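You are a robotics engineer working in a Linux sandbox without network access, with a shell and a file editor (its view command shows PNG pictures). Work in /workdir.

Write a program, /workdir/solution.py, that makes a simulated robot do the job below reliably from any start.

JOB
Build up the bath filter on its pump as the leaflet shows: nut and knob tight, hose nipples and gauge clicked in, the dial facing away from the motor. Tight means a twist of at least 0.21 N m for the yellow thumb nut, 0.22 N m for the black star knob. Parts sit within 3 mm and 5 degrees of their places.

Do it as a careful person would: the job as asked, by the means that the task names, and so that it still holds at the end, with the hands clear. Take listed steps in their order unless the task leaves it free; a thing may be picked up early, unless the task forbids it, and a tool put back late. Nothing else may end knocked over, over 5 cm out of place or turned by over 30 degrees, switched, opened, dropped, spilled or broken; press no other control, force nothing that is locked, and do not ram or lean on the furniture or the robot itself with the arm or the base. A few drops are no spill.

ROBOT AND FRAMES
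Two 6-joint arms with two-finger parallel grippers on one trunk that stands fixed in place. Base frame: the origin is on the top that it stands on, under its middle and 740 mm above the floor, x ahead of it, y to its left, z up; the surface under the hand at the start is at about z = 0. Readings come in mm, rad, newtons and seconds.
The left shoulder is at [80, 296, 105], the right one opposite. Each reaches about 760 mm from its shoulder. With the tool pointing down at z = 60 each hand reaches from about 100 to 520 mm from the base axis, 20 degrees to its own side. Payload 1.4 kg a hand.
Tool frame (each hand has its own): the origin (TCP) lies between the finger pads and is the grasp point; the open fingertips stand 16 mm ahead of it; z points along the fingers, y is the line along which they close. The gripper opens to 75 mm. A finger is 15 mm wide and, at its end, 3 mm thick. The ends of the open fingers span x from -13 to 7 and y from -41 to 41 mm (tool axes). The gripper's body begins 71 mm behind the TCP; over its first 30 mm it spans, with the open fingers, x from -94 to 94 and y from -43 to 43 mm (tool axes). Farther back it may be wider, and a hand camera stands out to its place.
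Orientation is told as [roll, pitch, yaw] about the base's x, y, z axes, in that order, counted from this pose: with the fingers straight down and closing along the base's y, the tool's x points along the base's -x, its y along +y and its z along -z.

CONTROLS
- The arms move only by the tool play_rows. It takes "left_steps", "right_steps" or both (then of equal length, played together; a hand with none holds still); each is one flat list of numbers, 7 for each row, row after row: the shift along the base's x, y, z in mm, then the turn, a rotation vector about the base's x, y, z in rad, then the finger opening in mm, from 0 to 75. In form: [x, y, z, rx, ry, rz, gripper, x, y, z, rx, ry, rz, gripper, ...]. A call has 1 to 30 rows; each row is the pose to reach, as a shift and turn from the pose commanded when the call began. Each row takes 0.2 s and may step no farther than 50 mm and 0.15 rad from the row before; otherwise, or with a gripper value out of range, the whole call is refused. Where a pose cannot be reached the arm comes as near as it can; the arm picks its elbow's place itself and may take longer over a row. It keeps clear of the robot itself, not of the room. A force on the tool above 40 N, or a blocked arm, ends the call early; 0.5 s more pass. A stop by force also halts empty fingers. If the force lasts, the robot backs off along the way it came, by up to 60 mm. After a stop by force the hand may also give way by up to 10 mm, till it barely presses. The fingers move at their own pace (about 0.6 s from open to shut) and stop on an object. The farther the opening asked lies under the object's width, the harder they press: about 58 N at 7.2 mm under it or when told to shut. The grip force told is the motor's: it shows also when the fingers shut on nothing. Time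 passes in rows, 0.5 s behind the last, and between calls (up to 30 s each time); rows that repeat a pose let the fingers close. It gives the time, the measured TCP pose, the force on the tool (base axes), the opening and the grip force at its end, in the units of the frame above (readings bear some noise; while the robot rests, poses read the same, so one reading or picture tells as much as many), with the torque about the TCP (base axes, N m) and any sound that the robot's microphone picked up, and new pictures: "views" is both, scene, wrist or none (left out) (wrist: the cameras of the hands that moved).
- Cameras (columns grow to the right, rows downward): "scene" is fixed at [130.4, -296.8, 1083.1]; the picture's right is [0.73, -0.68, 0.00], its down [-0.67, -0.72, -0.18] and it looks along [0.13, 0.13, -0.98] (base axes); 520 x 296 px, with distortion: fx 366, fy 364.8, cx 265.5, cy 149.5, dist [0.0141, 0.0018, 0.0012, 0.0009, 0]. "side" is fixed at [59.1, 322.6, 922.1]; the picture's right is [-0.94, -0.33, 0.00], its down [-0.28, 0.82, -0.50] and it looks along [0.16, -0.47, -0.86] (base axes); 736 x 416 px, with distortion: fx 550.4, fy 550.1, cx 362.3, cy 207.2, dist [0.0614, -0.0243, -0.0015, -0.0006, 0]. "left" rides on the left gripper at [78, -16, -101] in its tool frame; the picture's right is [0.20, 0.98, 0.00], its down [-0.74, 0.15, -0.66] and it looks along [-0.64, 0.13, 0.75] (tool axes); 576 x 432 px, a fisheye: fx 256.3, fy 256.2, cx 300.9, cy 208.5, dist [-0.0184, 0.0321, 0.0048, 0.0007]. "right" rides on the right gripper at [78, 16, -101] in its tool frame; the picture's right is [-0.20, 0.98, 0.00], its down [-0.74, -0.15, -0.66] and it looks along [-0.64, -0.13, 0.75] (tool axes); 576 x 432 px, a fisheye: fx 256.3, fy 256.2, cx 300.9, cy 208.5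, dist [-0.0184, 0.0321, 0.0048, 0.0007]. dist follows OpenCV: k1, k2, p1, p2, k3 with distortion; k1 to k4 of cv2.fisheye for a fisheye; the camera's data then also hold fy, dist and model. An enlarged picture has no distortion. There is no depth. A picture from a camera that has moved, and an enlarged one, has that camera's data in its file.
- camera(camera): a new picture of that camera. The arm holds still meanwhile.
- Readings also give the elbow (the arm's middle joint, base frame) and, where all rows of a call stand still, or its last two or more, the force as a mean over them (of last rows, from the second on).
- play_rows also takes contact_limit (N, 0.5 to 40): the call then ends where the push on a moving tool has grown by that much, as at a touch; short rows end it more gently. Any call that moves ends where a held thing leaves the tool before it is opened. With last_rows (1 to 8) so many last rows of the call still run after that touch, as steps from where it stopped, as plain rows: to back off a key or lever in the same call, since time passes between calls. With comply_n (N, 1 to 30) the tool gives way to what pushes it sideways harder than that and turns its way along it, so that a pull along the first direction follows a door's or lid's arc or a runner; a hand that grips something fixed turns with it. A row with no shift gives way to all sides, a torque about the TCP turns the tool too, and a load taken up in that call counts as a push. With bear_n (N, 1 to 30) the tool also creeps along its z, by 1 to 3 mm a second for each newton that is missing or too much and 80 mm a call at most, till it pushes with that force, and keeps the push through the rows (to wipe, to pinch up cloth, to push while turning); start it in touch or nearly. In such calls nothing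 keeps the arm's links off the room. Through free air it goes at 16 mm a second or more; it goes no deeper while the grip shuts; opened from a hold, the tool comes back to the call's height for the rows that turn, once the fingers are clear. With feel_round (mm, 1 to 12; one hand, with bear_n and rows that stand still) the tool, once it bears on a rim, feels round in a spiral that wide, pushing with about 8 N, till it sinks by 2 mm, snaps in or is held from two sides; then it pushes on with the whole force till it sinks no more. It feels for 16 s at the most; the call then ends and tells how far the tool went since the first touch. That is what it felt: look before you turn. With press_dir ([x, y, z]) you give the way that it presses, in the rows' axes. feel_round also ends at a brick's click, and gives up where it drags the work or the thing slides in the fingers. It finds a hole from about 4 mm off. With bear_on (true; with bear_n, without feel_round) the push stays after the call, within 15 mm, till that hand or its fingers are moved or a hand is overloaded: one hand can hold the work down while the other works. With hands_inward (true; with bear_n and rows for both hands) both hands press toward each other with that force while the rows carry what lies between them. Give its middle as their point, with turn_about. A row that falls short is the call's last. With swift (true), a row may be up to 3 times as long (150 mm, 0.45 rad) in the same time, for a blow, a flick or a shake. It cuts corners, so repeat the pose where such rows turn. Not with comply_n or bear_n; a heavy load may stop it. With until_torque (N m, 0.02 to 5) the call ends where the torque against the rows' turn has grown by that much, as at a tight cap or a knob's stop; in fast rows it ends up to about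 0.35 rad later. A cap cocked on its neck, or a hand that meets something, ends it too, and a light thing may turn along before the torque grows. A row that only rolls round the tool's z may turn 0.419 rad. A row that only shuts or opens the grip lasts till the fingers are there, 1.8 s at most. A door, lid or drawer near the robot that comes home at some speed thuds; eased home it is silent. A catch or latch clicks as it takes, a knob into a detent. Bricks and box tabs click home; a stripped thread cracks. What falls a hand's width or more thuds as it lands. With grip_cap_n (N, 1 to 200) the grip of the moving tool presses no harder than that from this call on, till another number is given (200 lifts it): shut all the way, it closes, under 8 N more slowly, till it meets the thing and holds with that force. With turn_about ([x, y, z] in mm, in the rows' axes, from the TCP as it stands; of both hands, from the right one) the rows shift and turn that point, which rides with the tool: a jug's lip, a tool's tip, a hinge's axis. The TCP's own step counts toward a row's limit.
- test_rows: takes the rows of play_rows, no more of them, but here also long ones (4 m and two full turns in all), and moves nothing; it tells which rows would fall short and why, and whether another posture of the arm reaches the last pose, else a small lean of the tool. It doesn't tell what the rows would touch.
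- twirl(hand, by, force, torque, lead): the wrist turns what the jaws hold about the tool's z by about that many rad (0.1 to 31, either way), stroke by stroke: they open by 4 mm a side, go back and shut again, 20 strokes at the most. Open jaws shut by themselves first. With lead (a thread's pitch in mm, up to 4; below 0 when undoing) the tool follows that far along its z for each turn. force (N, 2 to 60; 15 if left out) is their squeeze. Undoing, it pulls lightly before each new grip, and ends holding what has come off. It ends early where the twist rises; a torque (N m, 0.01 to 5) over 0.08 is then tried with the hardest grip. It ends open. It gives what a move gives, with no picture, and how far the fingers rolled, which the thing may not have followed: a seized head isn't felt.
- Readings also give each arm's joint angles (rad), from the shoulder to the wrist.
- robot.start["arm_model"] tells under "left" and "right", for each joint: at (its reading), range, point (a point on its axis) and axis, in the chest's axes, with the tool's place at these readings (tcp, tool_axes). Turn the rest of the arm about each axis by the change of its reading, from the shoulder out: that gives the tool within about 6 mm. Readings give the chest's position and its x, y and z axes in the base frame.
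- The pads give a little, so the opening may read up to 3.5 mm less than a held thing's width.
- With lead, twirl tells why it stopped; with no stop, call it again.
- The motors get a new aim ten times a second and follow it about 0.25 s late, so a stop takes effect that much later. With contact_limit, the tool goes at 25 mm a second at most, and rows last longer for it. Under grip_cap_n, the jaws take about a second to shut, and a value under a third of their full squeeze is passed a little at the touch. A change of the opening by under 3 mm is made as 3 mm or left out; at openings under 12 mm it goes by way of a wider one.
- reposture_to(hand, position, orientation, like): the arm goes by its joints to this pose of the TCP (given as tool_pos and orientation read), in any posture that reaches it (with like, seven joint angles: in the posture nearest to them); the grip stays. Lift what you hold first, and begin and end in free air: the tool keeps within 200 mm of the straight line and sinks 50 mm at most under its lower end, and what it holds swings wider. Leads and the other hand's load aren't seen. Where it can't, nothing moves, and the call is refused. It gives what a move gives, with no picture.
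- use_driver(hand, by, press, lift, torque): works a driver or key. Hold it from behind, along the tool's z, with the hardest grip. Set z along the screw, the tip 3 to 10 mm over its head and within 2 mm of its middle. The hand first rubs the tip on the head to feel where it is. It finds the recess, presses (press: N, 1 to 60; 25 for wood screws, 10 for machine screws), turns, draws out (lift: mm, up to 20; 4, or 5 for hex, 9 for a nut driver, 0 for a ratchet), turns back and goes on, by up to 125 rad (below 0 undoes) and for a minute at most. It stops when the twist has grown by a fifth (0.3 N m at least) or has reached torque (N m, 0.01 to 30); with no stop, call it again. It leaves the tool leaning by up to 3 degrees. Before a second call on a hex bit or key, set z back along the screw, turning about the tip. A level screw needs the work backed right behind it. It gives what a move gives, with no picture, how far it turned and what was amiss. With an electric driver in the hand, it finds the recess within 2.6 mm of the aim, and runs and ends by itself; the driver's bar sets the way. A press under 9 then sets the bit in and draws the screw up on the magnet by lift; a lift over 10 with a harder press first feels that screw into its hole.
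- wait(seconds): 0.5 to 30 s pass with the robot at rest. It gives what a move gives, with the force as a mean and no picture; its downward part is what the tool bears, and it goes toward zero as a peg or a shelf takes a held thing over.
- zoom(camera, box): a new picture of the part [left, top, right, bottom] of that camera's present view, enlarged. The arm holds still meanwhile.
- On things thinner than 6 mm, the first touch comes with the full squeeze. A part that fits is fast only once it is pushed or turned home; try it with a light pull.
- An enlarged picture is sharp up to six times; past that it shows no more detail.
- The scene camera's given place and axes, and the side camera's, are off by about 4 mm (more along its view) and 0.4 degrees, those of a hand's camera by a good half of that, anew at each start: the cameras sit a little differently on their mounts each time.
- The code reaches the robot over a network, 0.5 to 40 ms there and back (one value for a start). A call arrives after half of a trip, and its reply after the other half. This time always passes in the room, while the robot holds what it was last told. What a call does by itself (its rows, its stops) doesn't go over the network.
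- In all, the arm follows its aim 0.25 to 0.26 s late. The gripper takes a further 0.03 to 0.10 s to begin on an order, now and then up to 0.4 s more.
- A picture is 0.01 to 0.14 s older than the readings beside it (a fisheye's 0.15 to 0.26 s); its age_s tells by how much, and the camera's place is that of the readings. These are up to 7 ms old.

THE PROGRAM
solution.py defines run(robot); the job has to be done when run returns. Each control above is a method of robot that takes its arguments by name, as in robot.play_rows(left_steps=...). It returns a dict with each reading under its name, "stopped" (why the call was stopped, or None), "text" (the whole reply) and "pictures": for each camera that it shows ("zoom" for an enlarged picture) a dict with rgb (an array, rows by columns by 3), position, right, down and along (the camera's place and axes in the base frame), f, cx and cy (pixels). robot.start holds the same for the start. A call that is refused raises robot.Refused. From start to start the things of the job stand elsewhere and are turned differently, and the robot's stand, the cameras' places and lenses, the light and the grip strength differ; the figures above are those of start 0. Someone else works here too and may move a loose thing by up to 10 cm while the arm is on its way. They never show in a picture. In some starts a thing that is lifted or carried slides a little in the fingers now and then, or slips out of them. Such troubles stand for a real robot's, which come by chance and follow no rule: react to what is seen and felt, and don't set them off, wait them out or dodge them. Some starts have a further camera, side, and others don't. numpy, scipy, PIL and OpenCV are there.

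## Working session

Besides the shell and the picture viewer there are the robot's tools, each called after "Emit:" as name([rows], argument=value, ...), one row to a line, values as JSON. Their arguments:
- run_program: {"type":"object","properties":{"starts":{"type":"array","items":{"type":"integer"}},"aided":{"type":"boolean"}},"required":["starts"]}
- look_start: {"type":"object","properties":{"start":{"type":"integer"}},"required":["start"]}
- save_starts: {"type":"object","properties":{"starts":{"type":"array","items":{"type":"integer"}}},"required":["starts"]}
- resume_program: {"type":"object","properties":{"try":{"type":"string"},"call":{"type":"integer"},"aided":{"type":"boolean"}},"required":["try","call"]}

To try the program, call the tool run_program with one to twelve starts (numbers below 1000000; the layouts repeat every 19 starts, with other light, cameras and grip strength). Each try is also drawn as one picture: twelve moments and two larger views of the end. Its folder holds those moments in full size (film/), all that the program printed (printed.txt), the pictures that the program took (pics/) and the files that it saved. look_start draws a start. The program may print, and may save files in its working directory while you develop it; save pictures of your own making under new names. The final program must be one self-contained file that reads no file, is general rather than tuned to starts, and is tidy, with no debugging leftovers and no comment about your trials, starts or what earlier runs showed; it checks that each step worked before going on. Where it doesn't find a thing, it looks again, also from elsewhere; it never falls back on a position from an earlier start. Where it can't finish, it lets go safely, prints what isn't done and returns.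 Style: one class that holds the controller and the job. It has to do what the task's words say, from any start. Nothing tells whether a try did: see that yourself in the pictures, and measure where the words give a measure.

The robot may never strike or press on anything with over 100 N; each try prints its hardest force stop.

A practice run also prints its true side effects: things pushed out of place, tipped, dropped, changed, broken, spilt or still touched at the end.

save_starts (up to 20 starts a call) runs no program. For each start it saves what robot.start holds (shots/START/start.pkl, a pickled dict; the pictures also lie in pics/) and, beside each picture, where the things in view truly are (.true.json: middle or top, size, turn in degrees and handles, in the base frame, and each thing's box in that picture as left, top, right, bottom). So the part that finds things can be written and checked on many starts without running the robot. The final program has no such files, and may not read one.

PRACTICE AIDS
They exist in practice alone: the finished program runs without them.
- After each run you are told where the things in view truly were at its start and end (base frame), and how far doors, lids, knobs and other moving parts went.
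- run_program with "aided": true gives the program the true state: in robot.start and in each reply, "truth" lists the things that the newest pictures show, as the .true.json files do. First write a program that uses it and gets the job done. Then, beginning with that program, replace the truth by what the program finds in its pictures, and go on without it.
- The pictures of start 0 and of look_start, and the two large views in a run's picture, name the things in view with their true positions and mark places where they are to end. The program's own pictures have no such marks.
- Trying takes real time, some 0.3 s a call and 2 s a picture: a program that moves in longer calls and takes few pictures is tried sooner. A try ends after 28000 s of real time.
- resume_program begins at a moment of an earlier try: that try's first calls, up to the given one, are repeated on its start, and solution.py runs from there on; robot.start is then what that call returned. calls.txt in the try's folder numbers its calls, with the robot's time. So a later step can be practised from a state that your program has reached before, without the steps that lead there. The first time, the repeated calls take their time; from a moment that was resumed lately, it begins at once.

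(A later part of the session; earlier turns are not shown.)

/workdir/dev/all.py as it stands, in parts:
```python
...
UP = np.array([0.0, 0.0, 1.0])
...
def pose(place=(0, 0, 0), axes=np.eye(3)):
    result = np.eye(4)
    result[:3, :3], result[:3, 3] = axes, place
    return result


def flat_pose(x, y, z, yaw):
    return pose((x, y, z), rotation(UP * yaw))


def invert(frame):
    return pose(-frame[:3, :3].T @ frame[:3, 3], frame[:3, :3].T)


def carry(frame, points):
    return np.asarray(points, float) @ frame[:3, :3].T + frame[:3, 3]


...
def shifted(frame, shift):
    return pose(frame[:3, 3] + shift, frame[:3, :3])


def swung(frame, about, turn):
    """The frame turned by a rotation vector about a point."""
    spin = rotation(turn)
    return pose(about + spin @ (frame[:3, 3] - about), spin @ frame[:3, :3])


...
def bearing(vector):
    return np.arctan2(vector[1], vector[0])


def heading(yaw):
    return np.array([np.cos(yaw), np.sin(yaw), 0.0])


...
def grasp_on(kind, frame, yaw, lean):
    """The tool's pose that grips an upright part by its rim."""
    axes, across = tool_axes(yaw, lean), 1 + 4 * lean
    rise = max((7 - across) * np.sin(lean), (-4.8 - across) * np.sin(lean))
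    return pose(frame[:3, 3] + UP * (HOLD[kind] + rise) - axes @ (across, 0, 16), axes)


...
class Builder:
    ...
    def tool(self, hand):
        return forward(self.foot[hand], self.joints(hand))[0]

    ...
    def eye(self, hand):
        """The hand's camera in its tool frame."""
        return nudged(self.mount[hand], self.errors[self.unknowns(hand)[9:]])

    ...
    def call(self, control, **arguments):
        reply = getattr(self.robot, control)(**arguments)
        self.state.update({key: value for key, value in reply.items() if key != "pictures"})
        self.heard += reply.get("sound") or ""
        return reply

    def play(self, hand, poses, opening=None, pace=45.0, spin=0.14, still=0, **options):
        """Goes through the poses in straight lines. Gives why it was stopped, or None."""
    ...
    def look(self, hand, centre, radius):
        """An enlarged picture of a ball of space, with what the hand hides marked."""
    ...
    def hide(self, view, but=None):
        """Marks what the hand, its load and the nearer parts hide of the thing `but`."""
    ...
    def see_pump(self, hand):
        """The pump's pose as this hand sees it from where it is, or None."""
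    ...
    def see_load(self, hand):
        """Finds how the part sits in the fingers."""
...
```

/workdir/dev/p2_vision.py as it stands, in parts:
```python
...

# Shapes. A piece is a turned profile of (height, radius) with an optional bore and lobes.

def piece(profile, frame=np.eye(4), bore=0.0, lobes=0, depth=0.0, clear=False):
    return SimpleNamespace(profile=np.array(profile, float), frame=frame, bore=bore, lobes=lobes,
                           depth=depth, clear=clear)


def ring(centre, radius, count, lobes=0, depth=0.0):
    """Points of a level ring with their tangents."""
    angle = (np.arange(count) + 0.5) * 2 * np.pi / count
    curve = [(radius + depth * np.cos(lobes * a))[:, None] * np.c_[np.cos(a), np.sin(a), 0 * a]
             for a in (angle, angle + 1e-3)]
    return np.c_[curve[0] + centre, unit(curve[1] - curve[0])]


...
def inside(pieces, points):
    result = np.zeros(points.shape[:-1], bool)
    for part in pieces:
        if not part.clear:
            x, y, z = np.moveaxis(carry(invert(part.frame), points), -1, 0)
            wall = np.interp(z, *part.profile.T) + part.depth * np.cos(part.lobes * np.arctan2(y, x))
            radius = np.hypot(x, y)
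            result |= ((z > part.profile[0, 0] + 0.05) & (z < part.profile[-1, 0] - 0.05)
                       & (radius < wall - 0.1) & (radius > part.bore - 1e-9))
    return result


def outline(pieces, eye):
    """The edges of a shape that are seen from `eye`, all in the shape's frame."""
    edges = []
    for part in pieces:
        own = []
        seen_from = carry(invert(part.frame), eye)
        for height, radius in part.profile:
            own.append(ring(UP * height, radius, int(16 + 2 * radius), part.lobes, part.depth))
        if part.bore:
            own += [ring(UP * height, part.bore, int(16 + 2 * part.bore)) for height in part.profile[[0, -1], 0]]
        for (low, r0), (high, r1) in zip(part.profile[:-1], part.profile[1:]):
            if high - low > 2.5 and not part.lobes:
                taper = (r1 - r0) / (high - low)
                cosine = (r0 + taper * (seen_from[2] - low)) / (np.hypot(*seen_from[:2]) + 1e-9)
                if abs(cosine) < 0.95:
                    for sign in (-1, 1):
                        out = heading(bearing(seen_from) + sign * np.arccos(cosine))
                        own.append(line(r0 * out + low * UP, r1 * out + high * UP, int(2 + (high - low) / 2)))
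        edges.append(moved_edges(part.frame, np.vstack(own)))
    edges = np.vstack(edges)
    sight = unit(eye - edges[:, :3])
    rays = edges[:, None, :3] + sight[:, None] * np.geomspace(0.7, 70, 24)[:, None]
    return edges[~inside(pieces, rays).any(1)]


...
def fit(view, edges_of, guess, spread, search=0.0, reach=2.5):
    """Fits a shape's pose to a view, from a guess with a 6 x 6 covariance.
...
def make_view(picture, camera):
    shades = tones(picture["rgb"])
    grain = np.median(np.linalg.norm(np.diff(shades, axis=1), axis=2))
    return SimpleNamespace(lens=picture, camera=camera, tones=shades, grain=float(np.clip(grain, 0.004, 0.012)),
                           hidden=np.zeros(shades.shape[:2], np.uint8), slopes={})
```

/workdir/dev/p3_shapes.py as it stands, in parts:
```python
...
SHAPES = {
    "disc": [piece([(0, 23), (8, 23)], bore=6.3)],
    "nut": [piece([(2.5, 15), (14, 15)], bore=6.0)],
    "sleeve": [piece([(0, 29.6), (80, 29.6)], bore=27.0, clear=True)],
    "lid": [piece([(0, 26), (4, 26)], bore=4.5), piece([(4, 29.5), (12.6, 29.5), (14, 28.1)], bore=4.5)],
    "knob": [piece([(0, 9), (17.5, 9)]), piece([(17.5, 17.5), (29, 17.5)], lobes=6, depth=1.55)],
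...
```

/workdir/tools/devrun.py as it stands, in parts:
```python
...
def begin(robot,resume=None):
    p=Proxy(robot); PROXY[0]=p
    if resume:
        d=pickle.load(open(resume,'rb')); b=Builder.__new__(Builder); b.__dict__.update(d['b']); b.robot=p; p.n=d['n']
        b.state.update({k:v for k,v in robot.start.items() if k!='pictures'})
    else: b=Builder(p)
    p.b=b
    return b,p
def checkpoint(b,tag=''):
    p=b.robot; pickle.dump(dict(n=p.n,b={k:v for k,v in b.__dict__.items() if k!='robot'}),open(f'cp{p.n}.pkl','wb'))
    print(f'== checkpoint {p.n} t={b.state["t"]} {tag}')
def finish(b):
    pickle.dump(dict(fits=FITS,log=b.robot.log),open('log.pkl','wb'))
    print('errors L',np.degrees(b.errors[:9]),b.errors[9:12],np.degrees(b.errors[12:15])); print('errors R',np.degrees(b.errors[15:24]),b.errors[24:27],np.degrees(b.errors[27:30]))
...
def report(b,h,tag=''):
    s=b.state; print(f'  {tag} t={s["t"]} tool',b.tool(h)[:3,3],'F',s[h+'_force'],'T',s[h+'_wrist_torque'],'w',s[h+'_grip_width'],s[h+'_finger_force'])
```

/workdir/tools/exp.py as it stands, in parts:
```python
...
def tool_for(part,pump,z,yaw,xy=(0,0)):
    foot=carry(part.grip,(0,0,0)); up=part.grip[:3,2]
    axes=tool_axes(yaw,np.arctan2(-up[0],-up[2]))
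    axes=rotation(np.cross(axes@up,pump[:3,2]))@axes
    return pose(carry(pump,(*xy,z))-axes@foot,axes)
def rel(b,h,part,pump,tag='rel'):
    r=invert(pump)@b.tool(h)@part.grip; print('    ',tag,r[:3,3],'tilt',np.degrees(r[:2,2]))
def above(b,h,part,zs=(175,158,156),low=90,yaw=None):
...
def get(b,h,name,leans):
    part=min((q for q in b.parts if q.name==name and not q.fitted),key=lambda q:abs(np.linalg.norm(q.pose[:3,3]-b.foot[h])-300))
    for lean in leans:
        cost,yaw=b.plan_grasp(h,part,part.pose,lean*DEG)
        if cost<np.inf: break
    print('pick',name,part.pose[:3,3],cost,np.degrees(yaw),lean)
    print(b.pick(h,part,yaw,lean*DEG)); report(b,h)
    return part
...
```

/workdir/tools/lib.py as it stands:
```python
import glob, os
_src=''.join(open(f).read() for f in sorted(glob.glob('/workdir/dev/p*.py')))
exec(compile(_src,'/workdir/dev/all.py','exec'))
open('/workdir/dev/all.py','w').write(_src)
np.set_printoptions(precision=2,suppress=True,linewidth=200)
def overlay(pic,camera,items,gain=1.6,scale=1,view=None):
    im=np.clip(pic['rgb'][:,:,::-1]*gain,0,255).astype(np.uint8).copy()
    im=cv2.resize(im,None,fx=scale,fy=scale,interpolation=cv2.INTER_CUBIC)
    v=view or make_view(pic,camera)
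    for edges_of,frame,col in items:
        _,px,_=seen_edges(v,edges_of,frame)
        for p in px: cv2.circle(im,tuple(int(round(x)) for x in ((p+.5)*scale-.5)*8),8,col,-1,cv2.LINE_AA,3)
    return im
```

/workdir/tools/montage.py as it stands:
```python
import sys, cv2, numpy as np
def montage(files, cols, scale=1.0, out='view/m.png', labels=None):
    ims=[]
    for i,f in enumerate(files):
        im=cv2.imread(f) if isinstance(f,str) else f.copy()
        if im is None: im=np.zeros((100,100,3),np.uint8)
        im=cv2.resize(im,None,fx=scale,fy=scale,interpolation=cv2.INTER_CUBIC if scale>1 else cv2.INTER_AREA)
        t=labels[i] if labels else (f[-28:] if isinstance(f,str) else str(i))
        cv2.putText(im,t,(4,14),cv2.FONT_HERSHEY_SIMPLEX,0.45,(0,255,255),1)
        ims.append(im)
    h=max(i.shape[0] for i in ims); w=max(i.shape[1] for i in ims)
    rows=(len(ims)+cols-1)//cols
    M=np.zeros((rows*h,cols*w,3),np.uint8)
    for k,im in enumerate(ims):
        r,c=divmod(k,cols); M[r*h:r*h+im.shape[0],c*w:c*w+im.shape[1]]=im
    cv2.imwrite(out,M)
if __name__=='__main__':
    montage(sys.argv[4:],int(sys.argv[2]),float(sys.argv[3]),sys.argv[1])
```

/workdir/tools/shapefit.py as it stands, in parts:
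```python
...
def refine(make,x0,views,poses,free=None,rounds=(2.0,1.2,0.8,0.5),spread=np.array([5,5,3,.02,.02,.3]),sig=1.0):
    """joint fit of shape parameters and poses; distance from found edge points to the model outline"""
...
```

View /workdir/view/m.png

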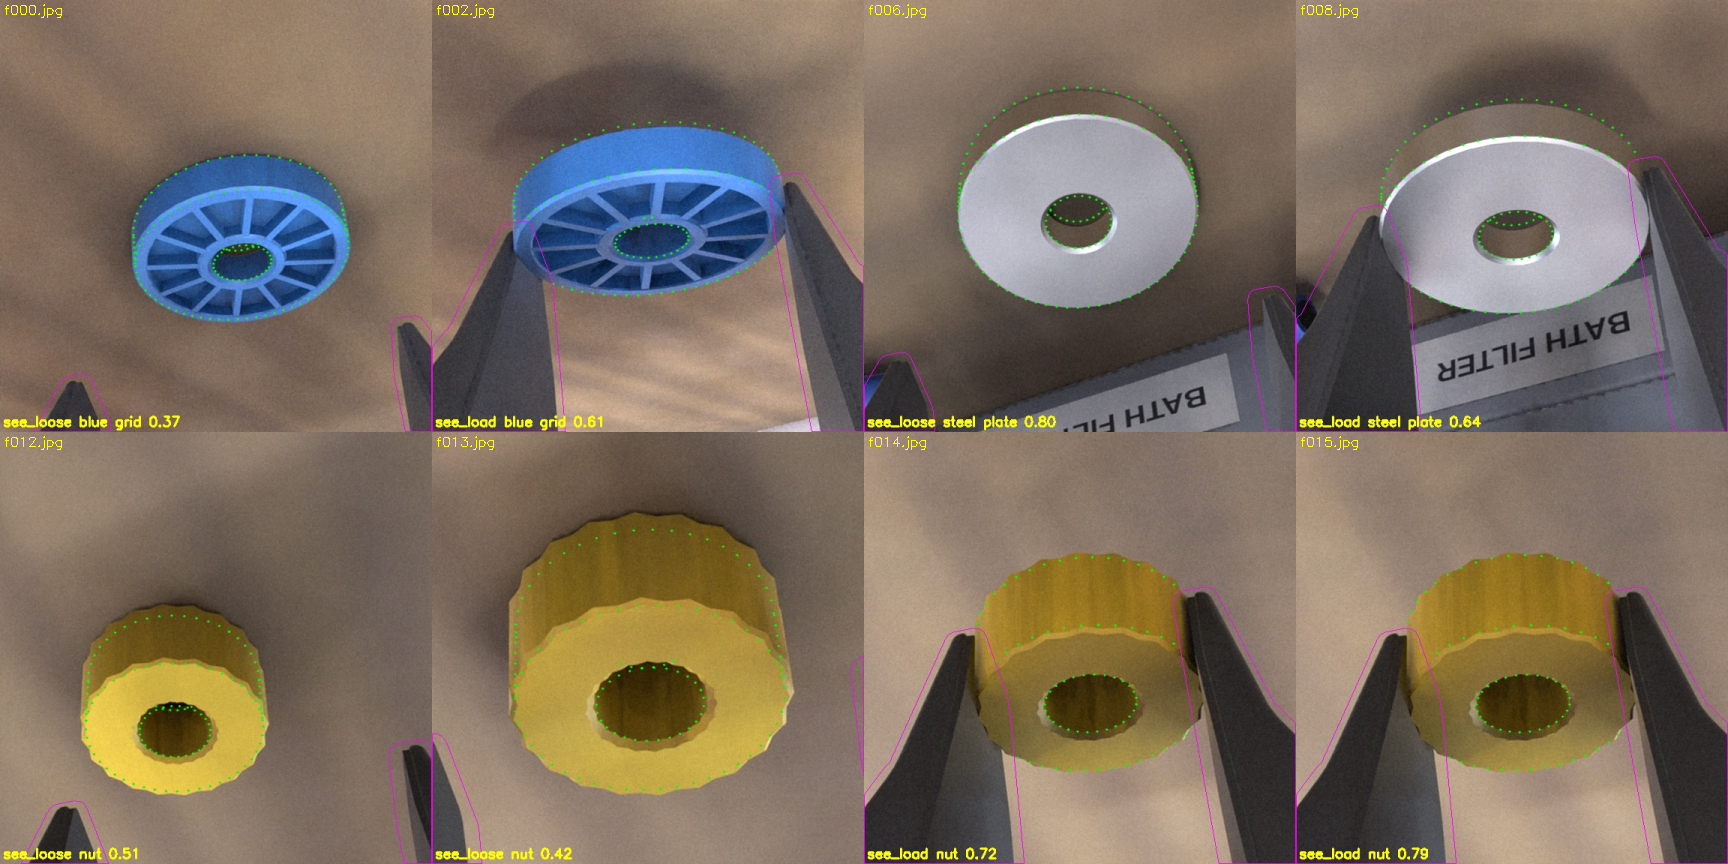

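```bash
cd /workdir && ls runs/010_start12/pics | head -12; python3 - <<'EOF'
s=open('dev/p2_vision.py').read()
s=s.replace('''def piece(profile, frame=np.eye(4), bore=0.0, lobes=0, depth=0.0, clear=False):
    return SimpleNamespace(profile=np.array(profile, float), frame=frame, bore=bore, lobes=lobes,
                           depth=depth, clear=clear)
''','''def piece(profile, frame=np.eye(4), bore=(), lobes=0, depth=0.0, clear=False):
    return SimpleNamespace(profile=np.array(profile, float), frame=frame, bore=np.array(bore, float),
                           lobes=lobes, depth=depth, clear=clear)


def bevelled(low, high, radius, bevel):
    return [(low, radius - bevel), (low + abs(bevel), radius), (high - abs(bevel), radius), (high, radius - bevel)]
''')
s=s.replace('''            result |= ((z > part.profile[0, 0] + 0.05) & (z < part.profile[-1, 0] - 0.05)
                       & (radius < wall - 0.1) & (radius > part.bore - 1e-9))''','''            hole = np.interp(z, *part.bore.T) + 0.05 if len(part.bore) else -1
            result |= ((z > part.profile[0, 0] + 0.05) & (z < part.profile[-1, 0] - 0.05)
                       & (radius < wall - 0.05) & (radius > hole))''')
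s=s.replace('''        if part.bore:
            own += [ring(UP * height, part.bore, int(16 + 2 * part.bore)) for height in part.profile[[0, -1], 0]]
''','''        own += [ring(UP * height, radius, int(16 + 2 * radius)) for height, radius in part.bore]
''')
s=s.replace("np.geomspace(0.7, 70, 24)","np.geomspace(0.4, 70, 26)")
s=s.replace("# Shapes. A piece is a turned profile of (height, radius) with an optional bore and lobes.","# Shapes. A piece is a turned profile of (height, radius), with a bore of the same form or with lobes.")
open('dev/p2_vision.py','w').write(s)
s=open('dev/p3_shapes.py').read()
s=s.replace('''[piece([(0, 23), (8, 23)], bore=6.3)]''','''[piece(bevelled(0, 8, 23, 0.6), bore=bevelled(0, 8, 6.5, -0.6))]''')
s=s.replace('''[piece([(2.5, 15), (14, 15)], bore=6.0)]''','''[piece(bevelled(0, 14, 15.7, 0.6), bore=bevelled(0, 14, 6.2, -0.8))]''')
s=s.replace("bore=27.0","bore=[(0, 27), (80, 27)]").replace("(4, 26)], bore=4.5)","(4, 26)], bore=[(0, 4.5)])").replace("(14, 28.1)], bore=4.5)","(14, 28.1)], bore=[(14, 4.5)])")
open('dev/p3_shapes.py','w').write(s)
EOF
cat > tools/views.py <<'EOF'
from lib import *
import pickle,glob,json
def load(run,pred=lambda f:True):
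    d=glob.glob(f'/workdir/runs/{run:03d}_*')[0]; L=pickle.load(open(d+'/log.pkl','rb')); out=[]; seen={}
    pics={}
    for j in glob.glob(d+'/pics/*.json'):
        m=json.load(open(j))
        if isinstance(m,dict) and 'f' in m: pics[(round(m['f'],1),round(m['cx'],1),round(m['cy'],1),tuple(np.round(m['position'],1)))]=j[:-5]+'.png'
    for k,f in enumerate(L['fits']):
        f['k']=k
        if not pred(f): continue
        l=f['lens']; fn=pics[(round(l['f'],1),round(l['cx'],1),round(l['cy'],1),tuple(np.round(l['position'],1)))]
        rgb=cv2.imread(fn)[:,:,::-1].copy(); v=make_view(dict(l,rgb=rgb),f['camera']); v.hidden=np.unpackbits(f['hidden'])[:v.hidden.size].reshape(v.hidden.shape)
        out.append((f,v))
    return out
EOF
cat > /tmp/m5.py <<'EOF'
import sys; sys.path.insert(0,'/workdir/tools')
from views import *
from shapefit import refine
from montage import montage
ims=[]
disc=lambda x:[piece(bevelled(0,x[4],x[0],x[1]),bore=bevelled(0,x[4],x[2],-x[3]))]
for name,make,x0 in (('blue grid',disc,[23,.6,6.6,.6,8]),('white disc',disc,[23,.6,6.6,.6,8]),('carbon disc',disc,[23,.6,6.6,.6,8]),('steel plate',disc,[23,.6,6.6,.6,8]),('nut',disc,[15.7,.6,6.2,.8,14])):
    D=[x for r in(8,9,10) for x in load(r,lambda f:f['name']==name and f['who']=='see_loose')]
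    V=[v for f,v in D]; P=[]
    for f,v in D:
        g=flat_pose(*f['pose'][:2,3],0,0)
        P.append(fit(v,lambda e:outline(make(x0),e),g,np.diag([3,3,.5,.003,.003,.001])**2,search=3).pose)
    x,P=refine(make,x0,V,P,rounds=(.8,.5,.3,.3),spread=np.array([5,5,.2,.002,.002,.001]),sig=np.array([1,.3,1,.3,.3]))
    print(name,len(D),x,[round(p[2,3],2) for p in P])
    for v,p in list(zip(V,P))[-2:]: ims.append(overlay(v.lens,v.camera,[(lambda eye:outline(make(x),eye),p,(0,255,0))]))
montage(ims,4,0.8,'/workdir/view/m.png')
EOF
export OMP_NUM_THREADS=1 OPENBLAS_NUM_THREADS=1; python3 /tmp/m5.py
```

```text
170_zoom.json
170_zoom.png
172_zoom.json
172_zoom.png
179_zoom.json
179_zoom.png
182_zoom.json
182_zoom.png
183_zoom.json
183_zoom.png
187_zoom.json
187_zoom.png
blue grid 6 [22.99  0.54  6.43  0.85  8.11] [np.float64(1.65), np.float64(1.58), np.float64(1.91), np.float64(1.37), np.float64(3.09), np.float64(3.32)]
white disc 2 [23.06  0.53  6.48  0.85  8.12] [np.float64(3.91), np.float64(2.95)]
carbon disc 2 [22.95  0.53  6.52  0.81  8.16] [np.float64(0.08), np.float64(0.89)]
steel plate 2 [22.97  0.56  6.45  0.87  8.09] [np.float64(0.78), np.float64(0.72)]
nut 2 [15.81  0.56  6.34  0.84 13.81] [np.float64(1.65), np.float64(1.27)]
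```

View /workdir/view/m.png

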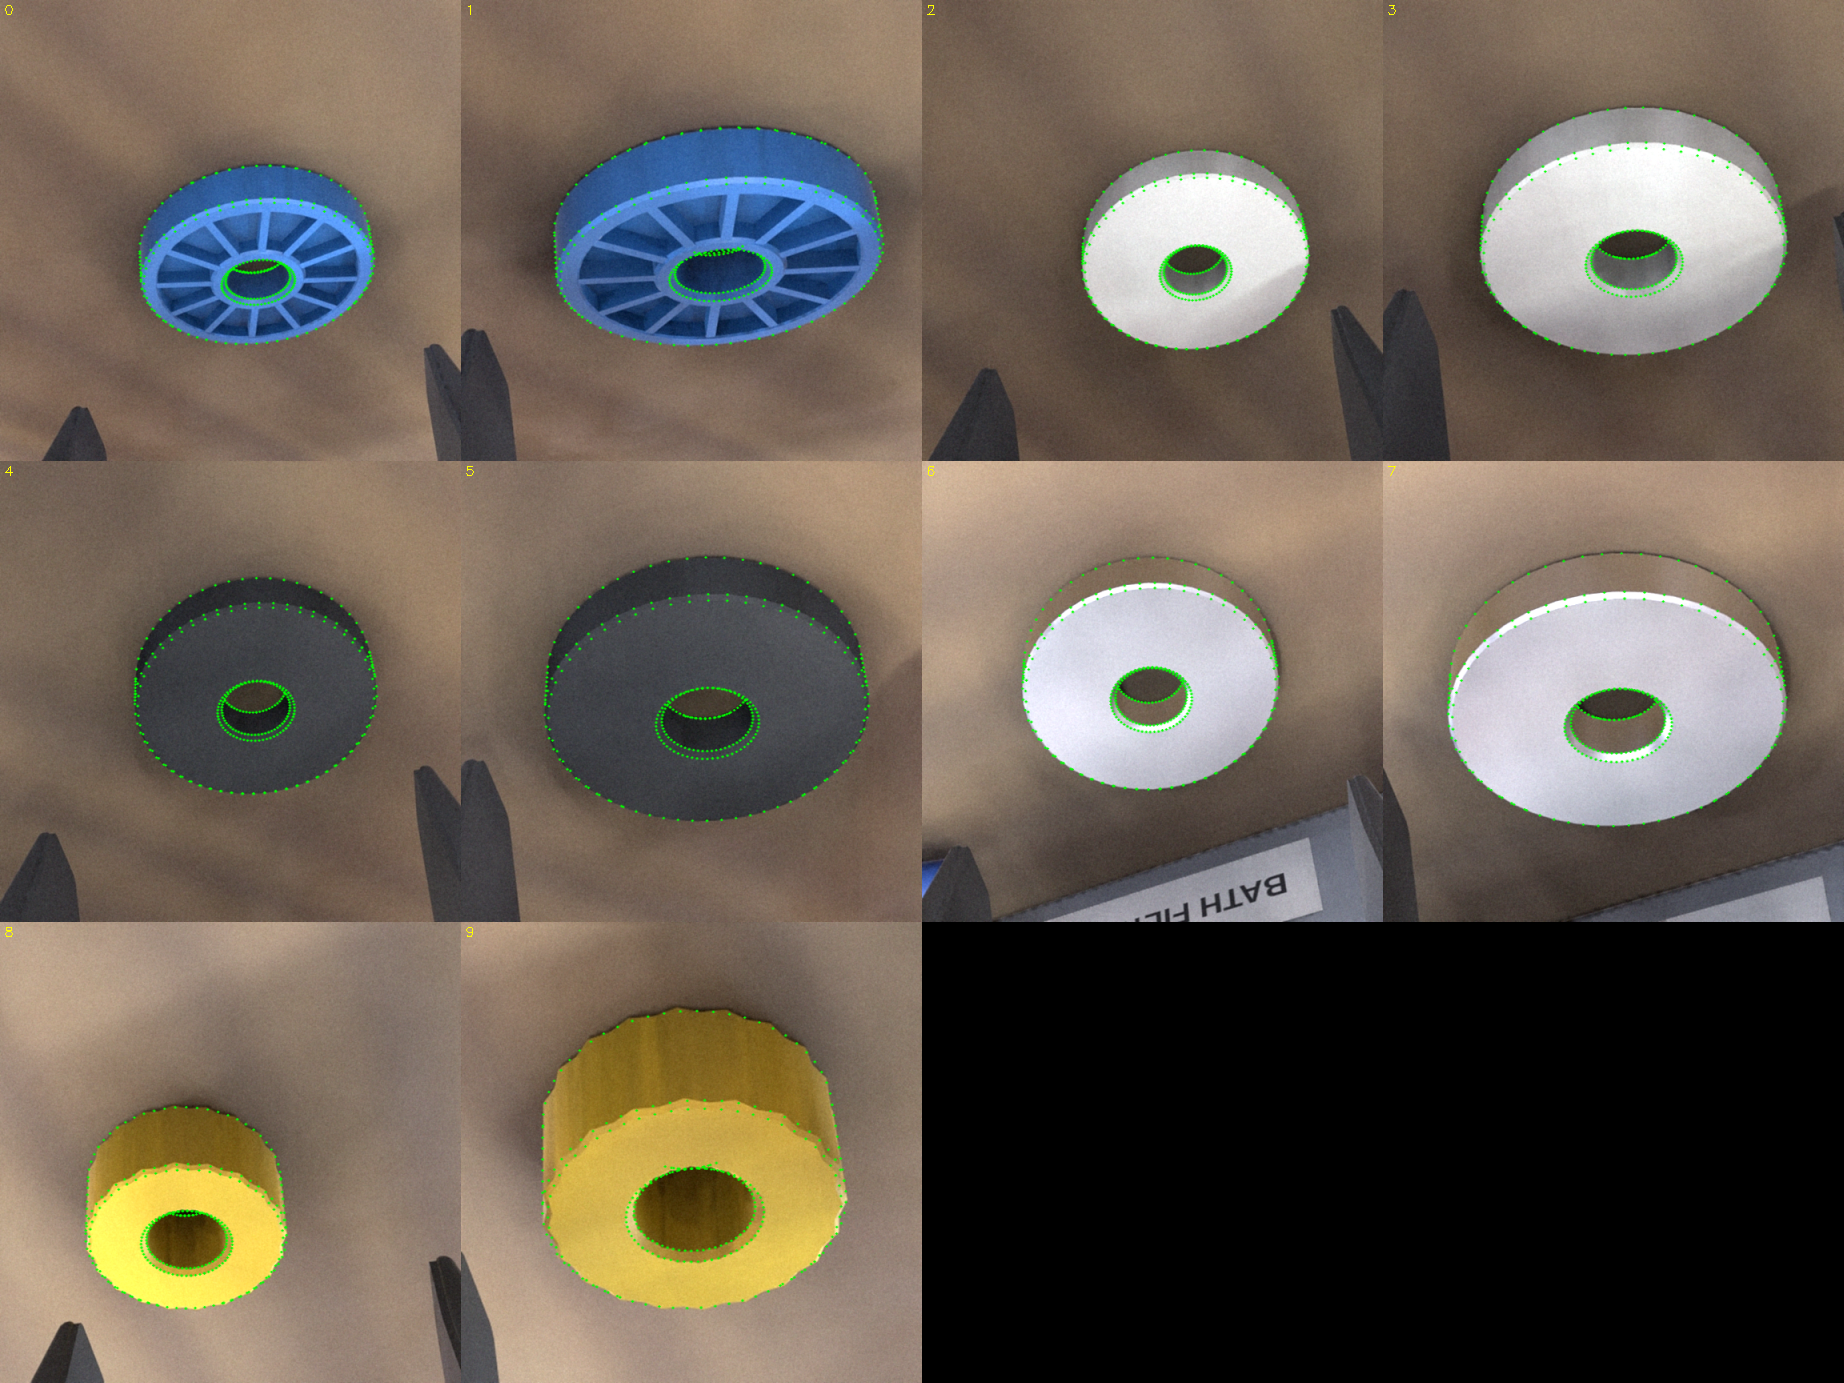

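```bash
cd /workdir && python3 - <<'EOF'
s=open('dev/p3_shapes.py').read()
s=s.replace("bevelled(0, 8, 23, 0.6), bore=bevelled(0, 8, 6.5, -0.6)","bevelled(0, 8.05, 23, 0.55), bore=bevelled(0, 8.05, 6.47, -0.85)")
s=s.replace("bevelled(0, 14, 15.7, 0.6), bore=bevelled(0, 14, 6.2, -0.8)","bevelled(0, 13.9, 15.8, 0.55), bore=bevelled(0, 13.9, 6.35, -0.85)")
open('dev/p3_shapes.py','w').write(s)
EOF
cat > solution.py <<'EOF'
import sys; sys.path.insert(0,'/workdir/tools')
from exp import *
def run(robot):
    b,p=begin(robot,'/workdir/runs/010_start12/cp184.pkl'); h='right'
    try:
        part=get(b,h,'nut',(15,22,30))
        pump,yaw=above(b,h,part,(165,156),105)
        checkpoint(b,'nut above')
        for zz in (140,126,122,120,118,116,114,112):
            b.play(h,[tool_for(part,pump,zz,yaw)],pace=5,still=3); report(b,h,f'z={zz}'); rel(b,h,part,pump)
            if zz in(126,118,112):
                p2=b.see_pump(h); b.see_load(h); rel(b,h,part,p2,'seen'); checkpoint(b,f'nut {zz}')
    finally: finish(b)
EOF
```

```text
(no output)
```

Emit:
resume_program(try="010_start12", call=184)

```text
start 12: the program ran to its end; ended at 267 s after 31 calls; force stops 0; side effects: bf nut is still touched; picture: runs/011_start12/film.png
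truly, at the start (base frame, mm): blue filter grid middle [317.0, 189.0, 4.0], turned 49.0 degrees; white filter disc middle [234.0, 88.0, 4.0], turned 102.0 degrees; blue filter grid middle [91.0, -128.0, 4.0], turned 2.0 degrees; black carbon disc middle [365.0, 1.0, 4.0], turned 90.0 degrees; blue filter grid middle [193.0, -38.0, 4.0], turned 47.0 degrees; steel press plate middle [189.0, -165.0, 4.0], turned -141.0 degrees; clear filter sleeve middle [422.0, -277.0, 40.0], turned 170.0 degrees; grey filter lid middle [340.0, -349.0, 7.0], turned 2.0 degrees; yellow thumb nut middle [100.0, -484.0, 7.0], turned 107.0 degrees; black star knob middle [162.0, -394.0, 15.0], turned -65.0 degrees; red hose nipple middle [416.0, -401.0, 9.0], turned 67.0 degrees; blue hose nipple middle [214.0, -252.0, 9.0], turned 175.0 degrees; pressure gauge middle [527.0, -516.0, 10.0], turned -72.0 degrees; filter leaflet middle [575.0, -175.0, 133.0], turned -88.0 degrees; fittings holder middle [278.0, -555.0, 12.0], turned -90.0 degrees; green lens middle [328.0, -713.0, 23.0], turned -90.0 degrees
truly, at the end (base frame, mm): blue filter grid middle [282.0, -200.0, 92.0], turned 12.0 degrees; white filter disc middle [283.0, -200.0, 68.0], turned 61.0 degrees; blue filter grid middle [282.0, -201.0, 76.0], turned -29.0 degrees; black carbon disc middle [282.0, -200.0, 84.0], turned 70.0 degrees; blue filter grid middle [284.0, -200.0, 60.0], turned 9.0 degrees; steel press plate middle [283.0, -201.0, 100.0], turned -102.0 degrees; clear filter sleeve middle [422.0, -277.0, 40.0], turned 170.0 degrees; grey filter lid middle [340.0, -349.0, 7.0], turned 2.0 degrees; yellow thumb nut middle [283.0, -200.0, 121.0], turned -127.0 degrees; black star knob middle [162.0, -394.0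, 15.0], turned -65.0 degrees; red hose nipple middle [416.0, -401.0, 9.0], turned 67.0 degrees; blue hose nipple middle [214.0, -252.0, 9.0], turned 175.0 degrees; pressure gauge middle [527.0, -516.0, 10.0], turned -72.0 degrees; filter leaflet middle [575.0, -175.0, 133.0], turned -88.0 degrees; fittings holder middle [278.0, -555.0, 12.0], turned -90.0 degrees
   [197] fit4 see_load nut step [-0.85 -0.21  0.19] [ 0.31  0.69 -0.08] sup 0.87 n 124 sur 1.2
     rel [  0.46   0.71 166.48] tilt [0.46 0.69]
   [201] fit5 see_pump  step [-0.01  0.18 -0.06] [ 0.01 -0.01 -0.  ] sup 1.00 n 248 sur 0.3
     rel [ -0.01  -0.31 156.45] tilt [-0.1   0.02]
== checkpoint 201 t=252.8 nut above
  z=140 t=255.1 tool [ 276.84 -201.57  160.28] F [2.2, 0.6, 0.9] T [0.01, -0.02, 0.0] w 29.9 20.7
     rel [  0.38  -0.78 139.77] tilt [0.08 0.17]
  z=126 t=256.8 tool [ 277.11 -201.33  146.05] F [2.1, 1.4, 1.5] T [0.0, 0.0, -0.02] w 29.9 21.1
     rel [  0.5   -0.38 125.54] tilt [ 0.49 -0.32]
   [204] fit6 see_pump  step [-0.11  0.05  0.21] [ 0.03 -0.03 -0.08] sup 1.00 n 247 sur 0.7
   [205] fit7 see_load nut step [-0.7   0.07  0.12] [-0.04 -0.39  0.01] sup 0.83 n 123 sur 0.7
     seen [  1.24   0.16 125.34] tilt [ 0.16 -0.5 ]
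== checkpoint 205 t=256.8 nut 126
  z=122 t=259.2 tool [ 275.21 -200.48  142.4 ] F [3.5, 0.1, 1.3] T [0.02, 0.05, 0.04] w 29.9 20.8
     rel [ -0.71   0.76 121.96] tilt [-0.12 -0.34]
  z=120 t=260.5 tool [ 276.1  -200.81  141.01] F [-0.9, -1.3, 0.1] T [-0.01, 0.01, 0.02] w 29.9 20.7
     rel [  0.14   0.31 120.56] tilt [-0.    0.08]
  z=118 t=261.9 tool [ 276.   -200.71  138.13] F [-0.8, -0.8, -0.9] T [0.05, -0.01, 0.02] w 29.9 20.2
     rel [ -0.01   0.41 117.68] tilt [0.15 0.04]
   [209] fit8 see_pump  step [-0.37 -0.07 -0.02] [-0.02 -0.04  0.03] sup 1.00 n 246 sur 0.7
   [210] fit9 see_load nut step [-0.1  -0.42  0.38] [-0.22  0.41  0.08] sup 0.86 n 122 sur 1.0
     seen [  0.75   0.29 117.3 ] tilt [ 0.65 -0.03]
== checkpoint 210 t=261.9 nut 118
  z=116 t=263.8 tool [ 275.89 -200.35  136.96] F [2.0, 0.0, 1.3] T [0.01, 0.04, 0.0] w 29.9 20.9
     rel [  0.42   0.46 116.18] tilt [0.1  0.06]
  z=114 t=265.6 tool [ 276.39 -200.37  134.35] F [3.8, 1.7, 0.9] T [-0.02, 0.09, 0.01] w 29.9 26.0
     rel [  1.19   0.48 113.6 ] tilt [-0.64 -0.08]
  z=112 t=266.9 tool [ 276.19 -199.99  134.16] F [2.2, -0.5, 3.6] T [0.06, 0.06, 0.01] w 29.9 26.3
     rel [  0.95   0.8  113.41] tilt [-0.53  0.09]
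   [214] fit10 see_pump  step [-0.79  0.49 -0.23] [-0.05 -0.03  0.13] sup 1.00 n 247 sur 1.7
   [215] fit11 see_load nut step [ 0.56  0.06 -0.07] [-0.01  0.76  0.  ] sup 0.81 n 123 sur 0.6
     seen [  1.27   0.19 113.51] tilt [0.18 0.34]
== checkpoint 215 t=266.9 nut 112
errors L [0. 0. 0. 0. 0. 0. 0. 0. 0.] [0. 0. 0.] [0. 0. 0.]
errors R [-1.    0.34 -0.16  1.76 -1.56 -0.15 -0.01  0.    0.12] [ 3.68  0.42 -2.34] [ 0.05 -0.21  0.02]
```

```bash
cd /workdir && cat >> tools/exp.py <<'EOF'
def arc(kind,frame,y0,y1,lean,drop=0):
    n=int(np.ceil(abs(y1-y0)/0.14))
    return [shifted(grasp_on(kind,frame,y0+(y1-y0)*k/n,lean),-UP*drop*k/n) for k in range(1,n+1)]
def see_on_rod(b,h,part,pump,dz=3):
    view=b.look(h,carry(part.pose,UP*MIDDLE[part.kind]),SIZE[part.kind]+12); b.hide(view,part)
    f=fit(view,lambda e:outline(SHAPES[part.kind],e),part.pose,np.diag([.7,.7,dz,.01,.01,.001 if part.kind!='knob' else .5])**2,search=2*dz)
    print('    on rod',(invert(pump)@f.pose)[:3,3]); return f
def yaw_of(T): return bearing(T[:3,1])-np.pi/2
def lean_of(T): return np.arctan2(T[:3,2]@heading(yaw_of(T)),-T[2,2])
EOF
cat > solution.py <<'EOF'
import sys; sys.path.insert(0,'/workdir/tools')
from exp import *
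def run(robot):
    b,p=begin(robot,'/workdir/runs/011_start12/cp215.pkl'); h='right'
    try:
        part=b.load[h]; pump=b.pump; z=113.5; lean=15*DEG
        out=bearing(pump[:3,3]-b.foot[h]); y0=yaw_of(b.tool(h)); hi,lo=out+65*DEG,out-65*DEG
        b.load[h]=None; part.fitted=True; total=0
        for k in range(24):
            F=pump@pose((0,0,z)); drop=1.75*(y0-lo)/2/np.pi
            st=b.play(h,arc('nut',F,y0,lo,lean,drop),until_torque=0.3); y1=yaw_of(b.tool(h)); total+=y0-y1
            report(b,h,f'stroke {k} turned {np.degrees(y0-y1):.0f} total {total/2/np.pi:.2f} z {z:.1f}')
            z=max(z-drop,104)
            if st: print(b.state['text'][:300]); checkpoint(b,'stopped'); break
            F=pump@pose((0,0,z))
            b.play(h,[grasp_on('nut',F,y1,lean)],42,still=2)
            b.play(h,arc('nut',F,y1,hi,lean),still=2); y0=hi
            if k%3==0:
                pump=b.see_pump(h); part.pose=pump@pose((0,0,z)); f=see_on_rod(b,h,part,pump); z=(invert(pump)@f.pose)[2,3]; checkpoint(b,f'z {z}')
            b.play(h,[grasp_on('nut',pump@pose((0,0,z)),hi,lean)],0,still=5,grip_cap_n=20)
    finally: finish(b)
EOF
```

```text
(no output)
```

Emit:
resume_program(try="011_start12", call=215)

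```text
start 12: the program ran to its end; ended at 467 s after 81 calls; force stops 0; side effects: bf nut is still touched; picture: runs/012_start12/film.png
truly, at the start (base frame, mm): blue filter grid middle [317.0, 189.0, 4.0], turned 49.0 degrees; white filter disc middle [234.0, 88.0, 4.0], turned 102.0 degrees; blue filter grid middle [91.0, -128.0, 4.0], turned 2.0 degrees; black carbon disc middle [365.0, 1.0, 4.0], turned 90.0 degrees; blue filter grid middle [193.0, -38.0, 4.0], turned 47.0 degrees; steel press plate middle [189.0, -165.0, 4.0], turned -141.0 degrees; clear filter sleeve middle [422.0, -277.0, 40.0], turned 170.0 degrees; grey filter lid middle [340.0, -349.0, 7.0], turned 2.0 degrees; yellow thumb nut middle [100.0, -484.0, 7.0], turned 107.0 degrees; black star knob middle [162.0, -394.0, 15.0], turned -65.0 degrees; red hose nipple middle [416.0, -401.0, 9.0], turned 67.0 degrees; blue hose nipple middle [214.0, -252.0, 9.0], turned 175.0 degrees; pressure gauge middle [527.0, -516.0, 10.0], turned -72.0 degrees; filter leaflet middle [575.0, -175.0, 133.0], turned -88.0 degrees; fittings holder middle [278.0, -555.0, 12.0], turned -90.0 degrees; green lens middle [328.0, -713.0, 23.0], turned -90.0 degrees
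truly, at the end (base frame, mm): blue filter grid middle [282.0, -200.0, 92.0], turned 12.0 degrees; white filter disc middle [283.0, -200.0, 68.0], turned 61.0 degrees; blue filter grid middle [282.0, -201.0, 76.0], turned -29.0 degrees; black carbon disc middle [282.0, -200.0, 84.0], turned 70.0 degrees; blue filter grid middle [284.0, -200.0, 60.0], turned 9.0 degrees; steel press plate middle [283.0, -201.0, 100.0], turned -102.0 degrees; clear filter sleeve middle [422.0, -277.0, 40.0], turned 170.0 degrees; grey filter lid middle [340.0, -349.0, 7.0], turned 2.0 degrees; yellow thumb nut middle [283.0, -200.0, 111.0], turned 162.0 degrees; black star knob middle [162.0, -394.0, 15.0], turned -65.0 degrees; red hose nipple middle [416.0, -401.0, 9.0], turned 67.0 degrees; blue hose nipple middle [214.0, -252.0, 9.0], turned 175.0 degrees; pressure gauge middle [527.0, -516.0, 10.0], turned -72.0 degrees; filter leaflet middle [575.0, -175.0, 133.0], turned -88.0 degrees; fittings holder middle [278.0, -555.0, 12.0], turned -90.0 degrees
11] w 29.7 16.3
  stroke 8 turned 130 total 3.06 z 108.6 t=363.5 tool [ 276.38 -199.22  127.96] F [-3.9, -2.4, 1.3] T [0.18, -0.13, 0.07] w 30.1 16.1
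  stroke 9 turned 130 total 3.42 z 107.9 t=375.5 tool [ 276.08 -198.95  127.5 ] F [3.4, 4.6, 3.5] T [-0.17, 0.2, -0.1] w 29.9 15.8
   [261] fit3 see_pump  step [ 0.16 -0.36  0.25] [ 0.13  0.07 -0.01] sup 0.96 n 113 sur 1.2
    on rod [  0.2    0.38 107.68]
== checkpoint 262 t=380.9 z 107.68283566291144
  stroke 10 turned 130 total 3.78 z 107.7 t=387.7 tool [ 275.39 -197.86  127.87] F [-2.6, -1.8, 0.3] T [0.18, -0.05, 0.04] w 29.7 15.8
  stroke 11 turned 130 total 4.14 z 107.1 t=399.0 tool [ 275.39 -197.64  126.79] F [-2.2, -2.9, 0.0] T [0.24, -0.01, 0.09] w 30.1 15.8
  stroke 12 turned 129 total 4.50 z 106.4 t=410.4 tool [ 276.18 -198.74  126.36] F [-3.5, -1.6, 0.4] T [0.19, -0.14, 0.1] w 29.9 16.1
   [275] fit4 see_pump  step [ 0.45 -0.69  0.07] [ 0.11  0.08 -0.05] sup 0.98 n 111 sur 1.5
    on rod [  0.26   1.11 105.44]
== checkpoint 276 t=415.9 z 105.44328810782676
  stroke 13 turned 130 total 4.86 z 105.4 t=422.6 tool [ 275.65 -197.85  125.57] F [-2.9, -3.6, 1.0] T [0.19, 0.0, 0.08] w 29.7 15.6
  stroke 14 turned 129 total 5.22 z 104.8 t=433.7 tool [ 275.45 -197.77  124.17] F [-0.4, -0.8, 0.5] T [-0.01, 0.1, 0.1] w 30.1 15.9
  stroke 15 turned 130 total 5.58 z 104.2 t=444.9 tool [ 275.45 -197.65  123.39] F [-5.3, -2.9, -0.1] T [0.28, -0.21, 0.09] w 30.1 16.5
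   [289] fit5 see_pump  step [ 0.01 -0.67  0.01] [ 0.1   0.07 -0.04] sup 0.98 n 111 sur 1.3
    on rod [  0.2    0.52 103.91]
== checkpoint 290 t=450.6 z 103.91001719939855
  stroke 16 turned 130 total 5.94 z 103.9 t=456.8 tool [ 275.23 -197.38  123.06] F [-3.3, -3.2, -1.0] T [0.22, -0.12, 0.09] w 29.7 15.8
   [296] STOP stopped in row 14 (right hand): the torque grew by the amount asked; the commanded pose is now the measured one
  stroke 17 turned 98 total 6.21 z 104.0 t=467.4 tool [ 278.69 -200.53  123.67] F [2.0, 2.5, 2.0] T [0.05, 0.01, -0.08] w 29.7 15.5
t: 467.4
left_tool_pos: [209.4, 300.5, 207.1]
left_orientation: [0.002, -0.738, 0.002]
left_force: [0.5, 0.1, 1.6]
left_wrist_torque: [0.01, 0.05, 0.02]
left_grip_width: 75.0
left_finger_force: 0.1
left_joint angles: [-0.002, -0.897, 0.0, 2.096, 1.204, 1.573, 0.0]
left_elbow: [-125.9, 300.1, 270.2]

== checkpoint 296 t=467.4 stopped
errors L [0. 0. 0. 0. 0. 0. 0. 0. 0.] [0. 0. 0.] [0. 0. 0.]
errors R [-0.94  0.21 -0.08  1.66 -1.48 -0.21 -0.01  0.01  0.09] [ 3.2   0.3  -2.45] [ 0.   -0.08  0.05]
```

```bash
cd /workdir && grep -v "fit.* see_pump" runs/012_start12/printed.txt | cut -c1-200 | head -70
```

```text
  stroke 0 turned 64 total 0.18 z 113.5 t=269.6 tool [ 278.25 -200.78  133.26] F [-3.7, -2.5, 1.2] T [-0.02, -0.25, 0.06] w 29.3 25.3
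    on rod [  0.35   0.58 113.24]
== checkpoint 220 t=275.1 z 113.24308540111679
  stroke 1 turned 130 total 0.54 z 113.2 t=282.3 tool [ 276.57 -198.74  132.81] F [-4.8, -3.0, -0.4] T [0.28, -0.09, 0.07] w 29.9 15.3
  stroke 2 turned 129 total 0.90 z 112.6 t=293.4 tool [ 275.68 -197.95  132.43] F [-1.1, -1.9, -0.1] T [0.15, -0.1, 0.11] w 30.1 15.9
  stroke 3 turned 130 total 1.26 z 112.0 t=305.6 tool [ 276.46 -198.84  131.61] F [-2.4, -1.6, 0.6] T [-0.01, 0.11, 0.04] w 29.7 16.2
    on rod [  0.21   0.18 111.7 ]
== checkpoint 234 t=311.1 z 111.69937630061908
  stroke 4 turned 130 total 1.62 z 111.7 t=317.3 tool [ 276.51 -198.5   131.18] F [-3.8, -4.0, 0.0] T [0.14, -0.12, 0.1] w 29.7 15.7
  stroke 5 turned 130 total 1.98 z 111.1 t=328.8 tool [ 276.61 -198.41  130.37] F [-2.5, -2.1, -0.3] T [-0.09, 0.05, 0.03] w 30.1 15.8
  stroke 6 turned 130 total 2.34 z 110.4 t=340.0 tool [ 277.   -199.09  130.12] F [4.6, 3.2, 2.9] T [-0.12, 0.32, 0.07] w 29.7 16.3
    on rod [  0.35   0.96 109.18]
== checkpoint 248 t=345.5 z 109.18344772714872
  stroke 7 turned 130 total 2.70 z 109.2 t=352.3 tool [ 275.9  -198.16  129.1 ] F [4.5, 0.9, 1.4] T [0.18, 0.06, 0.11] w 29.7 16.3
  stroke 8 turned 130 total 3.06 z 108.6 t=363.5 tool [ 276.38 -199.22  127.96] F [-3.9, -2.4, 1.3] T [0.18, -0.13, 0.07] w 30.1 16.1
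  stroke 9 turned 130 total 3.42 z 107.9 t=375.5 tool [ 276.08 -198.95  127.5 ] F [3.4, 4.6, 3.5] T [-0.17, 0.2, -0.1] w 29.9 15.8
    on rod [  0.2    0.38 107.68]
== checkpoint 262 t=380.9 z 107.68283566291144
  stroke 10 turned 130 total 3.78 z 107.7 t=387.7 tool [ 275.39 -197.86  127.87] F [-2.6, -1.8, 0.3] T [0.18, -0.05, 0.04] w 29.7 15.8
  stroke 11 turned 130 total 4.14 z 107.1 t=399.0 tool [ 275.39 -197.64  126.79] F [-2.2, -2.9, 0.0] T [0.24, -0.01, 0.09] w 30.1 15.8
  stroke 12 turned 129 total 4.50 z 106.4 t=410.4 tool [ 276.18 -198.74  126.36] F [-3.5, -1.6, 0.4] T [0.19, -0.14, 0.1] w 29.9 16.1
    on rod [  0.26   1.11 105.44]
== checkpoint 276 t=415.9 z 105.44328810782676
  stroke 13 turned 130 total 4.86 z 105.4 t=422.6 tool [ 275.65 -197.85  125.57] F [-2.9, -3.6, 1.0] T [0.19, 0.0, 0.08] w 29.7 15.6
  stroke 14 turned 129 total 5.22 z 104.8 t=433.7 tool [ 275.45 -197.77  124.17] F [-0.4, -0.8, 0.5] T [-0.01, 0.1, 0.1] w 30.1 15.9
  stroke 15 turned 130 total 5.58 z 104.2 t=444.9 tool [ 275.45 -197.65  123.39] F [-5.3, -2.9, -0.1] T [0.28, -0.21, 0.09] w 30.1 16.5
    on rod [  0.2    0.52 103.91]
== checkpoint 290 t=450.6 z 103.91001719939855
  stroke 16 turned 130 total 5.94 z 103.9 t=456.8 tool [ 275.23 -197.38  123.06] F [-3.3, -3.2, -1.0] T [0.22, -0.12, 0.09] w 29.7 15.8
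   [296] STOP stopped in row 14 (right hand): the torque grew by the amount asked; the commanded pose is now the measured one
  stroke 17 turned 98 total 6.21 z 104.0 t=467.4 tool [ 278.69 -200.53  123.67] F [2.0, 2.5, 2.0] T [0.05, 0.01, -0.08] w 29.7 15.5
t: 467.4
left_tool_pos: [209.4, 300.5, 207.1]
left_orientation: [0.002, -0.738, 0.002]
left_force: [0.5, 0.1, 1.6]
left_wrist_torque: [0.01, 0.05, 0.02]
left_grip_width: 75.0
left_finger_force: 0.1
left_joint angles: [-0.002, -0.897, 0.0, 2.096, 1.204, 1.573, 0.0]
left_elbow: [-125.9, 300.1, 270.2]

== checkpoint 296 t=467.4 stopped
errors L [0. 0. 0. 0. 0. 0. 0. 0. 0.] [0. 0. 0.] [0. 0. 0.]
errors R [-0.94  0.21 -0.08  1.66 -1.48 -0.21 -0.01  0.01  0.09] [ 3.2   0.3  -2.45] [ 0.   -0.08  0.05]
```

```bash
cd /workdir && cat > solution.py <<'EOF'
import sys; sys.path.insert(0,'/workdir/tools')
from exp import *
def run(robot):
    b,p=begin(robot,'/workdir/runs/012_start12/cp296.pkl'); h='right'
    def nut():
        b.call('camera',camera=h); t=[t for t in p.truth if 'nut' in t['name']]
        return t[0] if t else None
    try:
        print(nut())
        pump=b.pump; F=pump@pose((0,0,104)); lean=15*DEG; out=bearing(pump[:3,3]-b.foot[h])
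        for force,n in((20,10),(200,26)):
            b.play(h,[b.tool(h)],42,still=2)
            b.play(h,arc('nut',F,yaw_of(b.tool(h)),out+45*DEG,lean),still=2)
            b.play(h,[grasp_on('nut',F,out+45*DEG,lean)],0,still=6,grip_cap_n=force)
            y0=yaw_of(b.tool(h)); report(b,h,'gripped'); print(nut()['yaw'])
            for k in range(n):
                T=b.tool(h); st=b.play(h,[swung(T,F[:3,3],-UP*3*DEG)],still=3)
                report(b,h,f'cmd {3*(k+1)} turned {np.degrees(y0-yaw_of(b.tool(h))):.1f} nut {nut()["yaw"]}')
    finally: finish(b)
EOF
```

```text
(no output)
```

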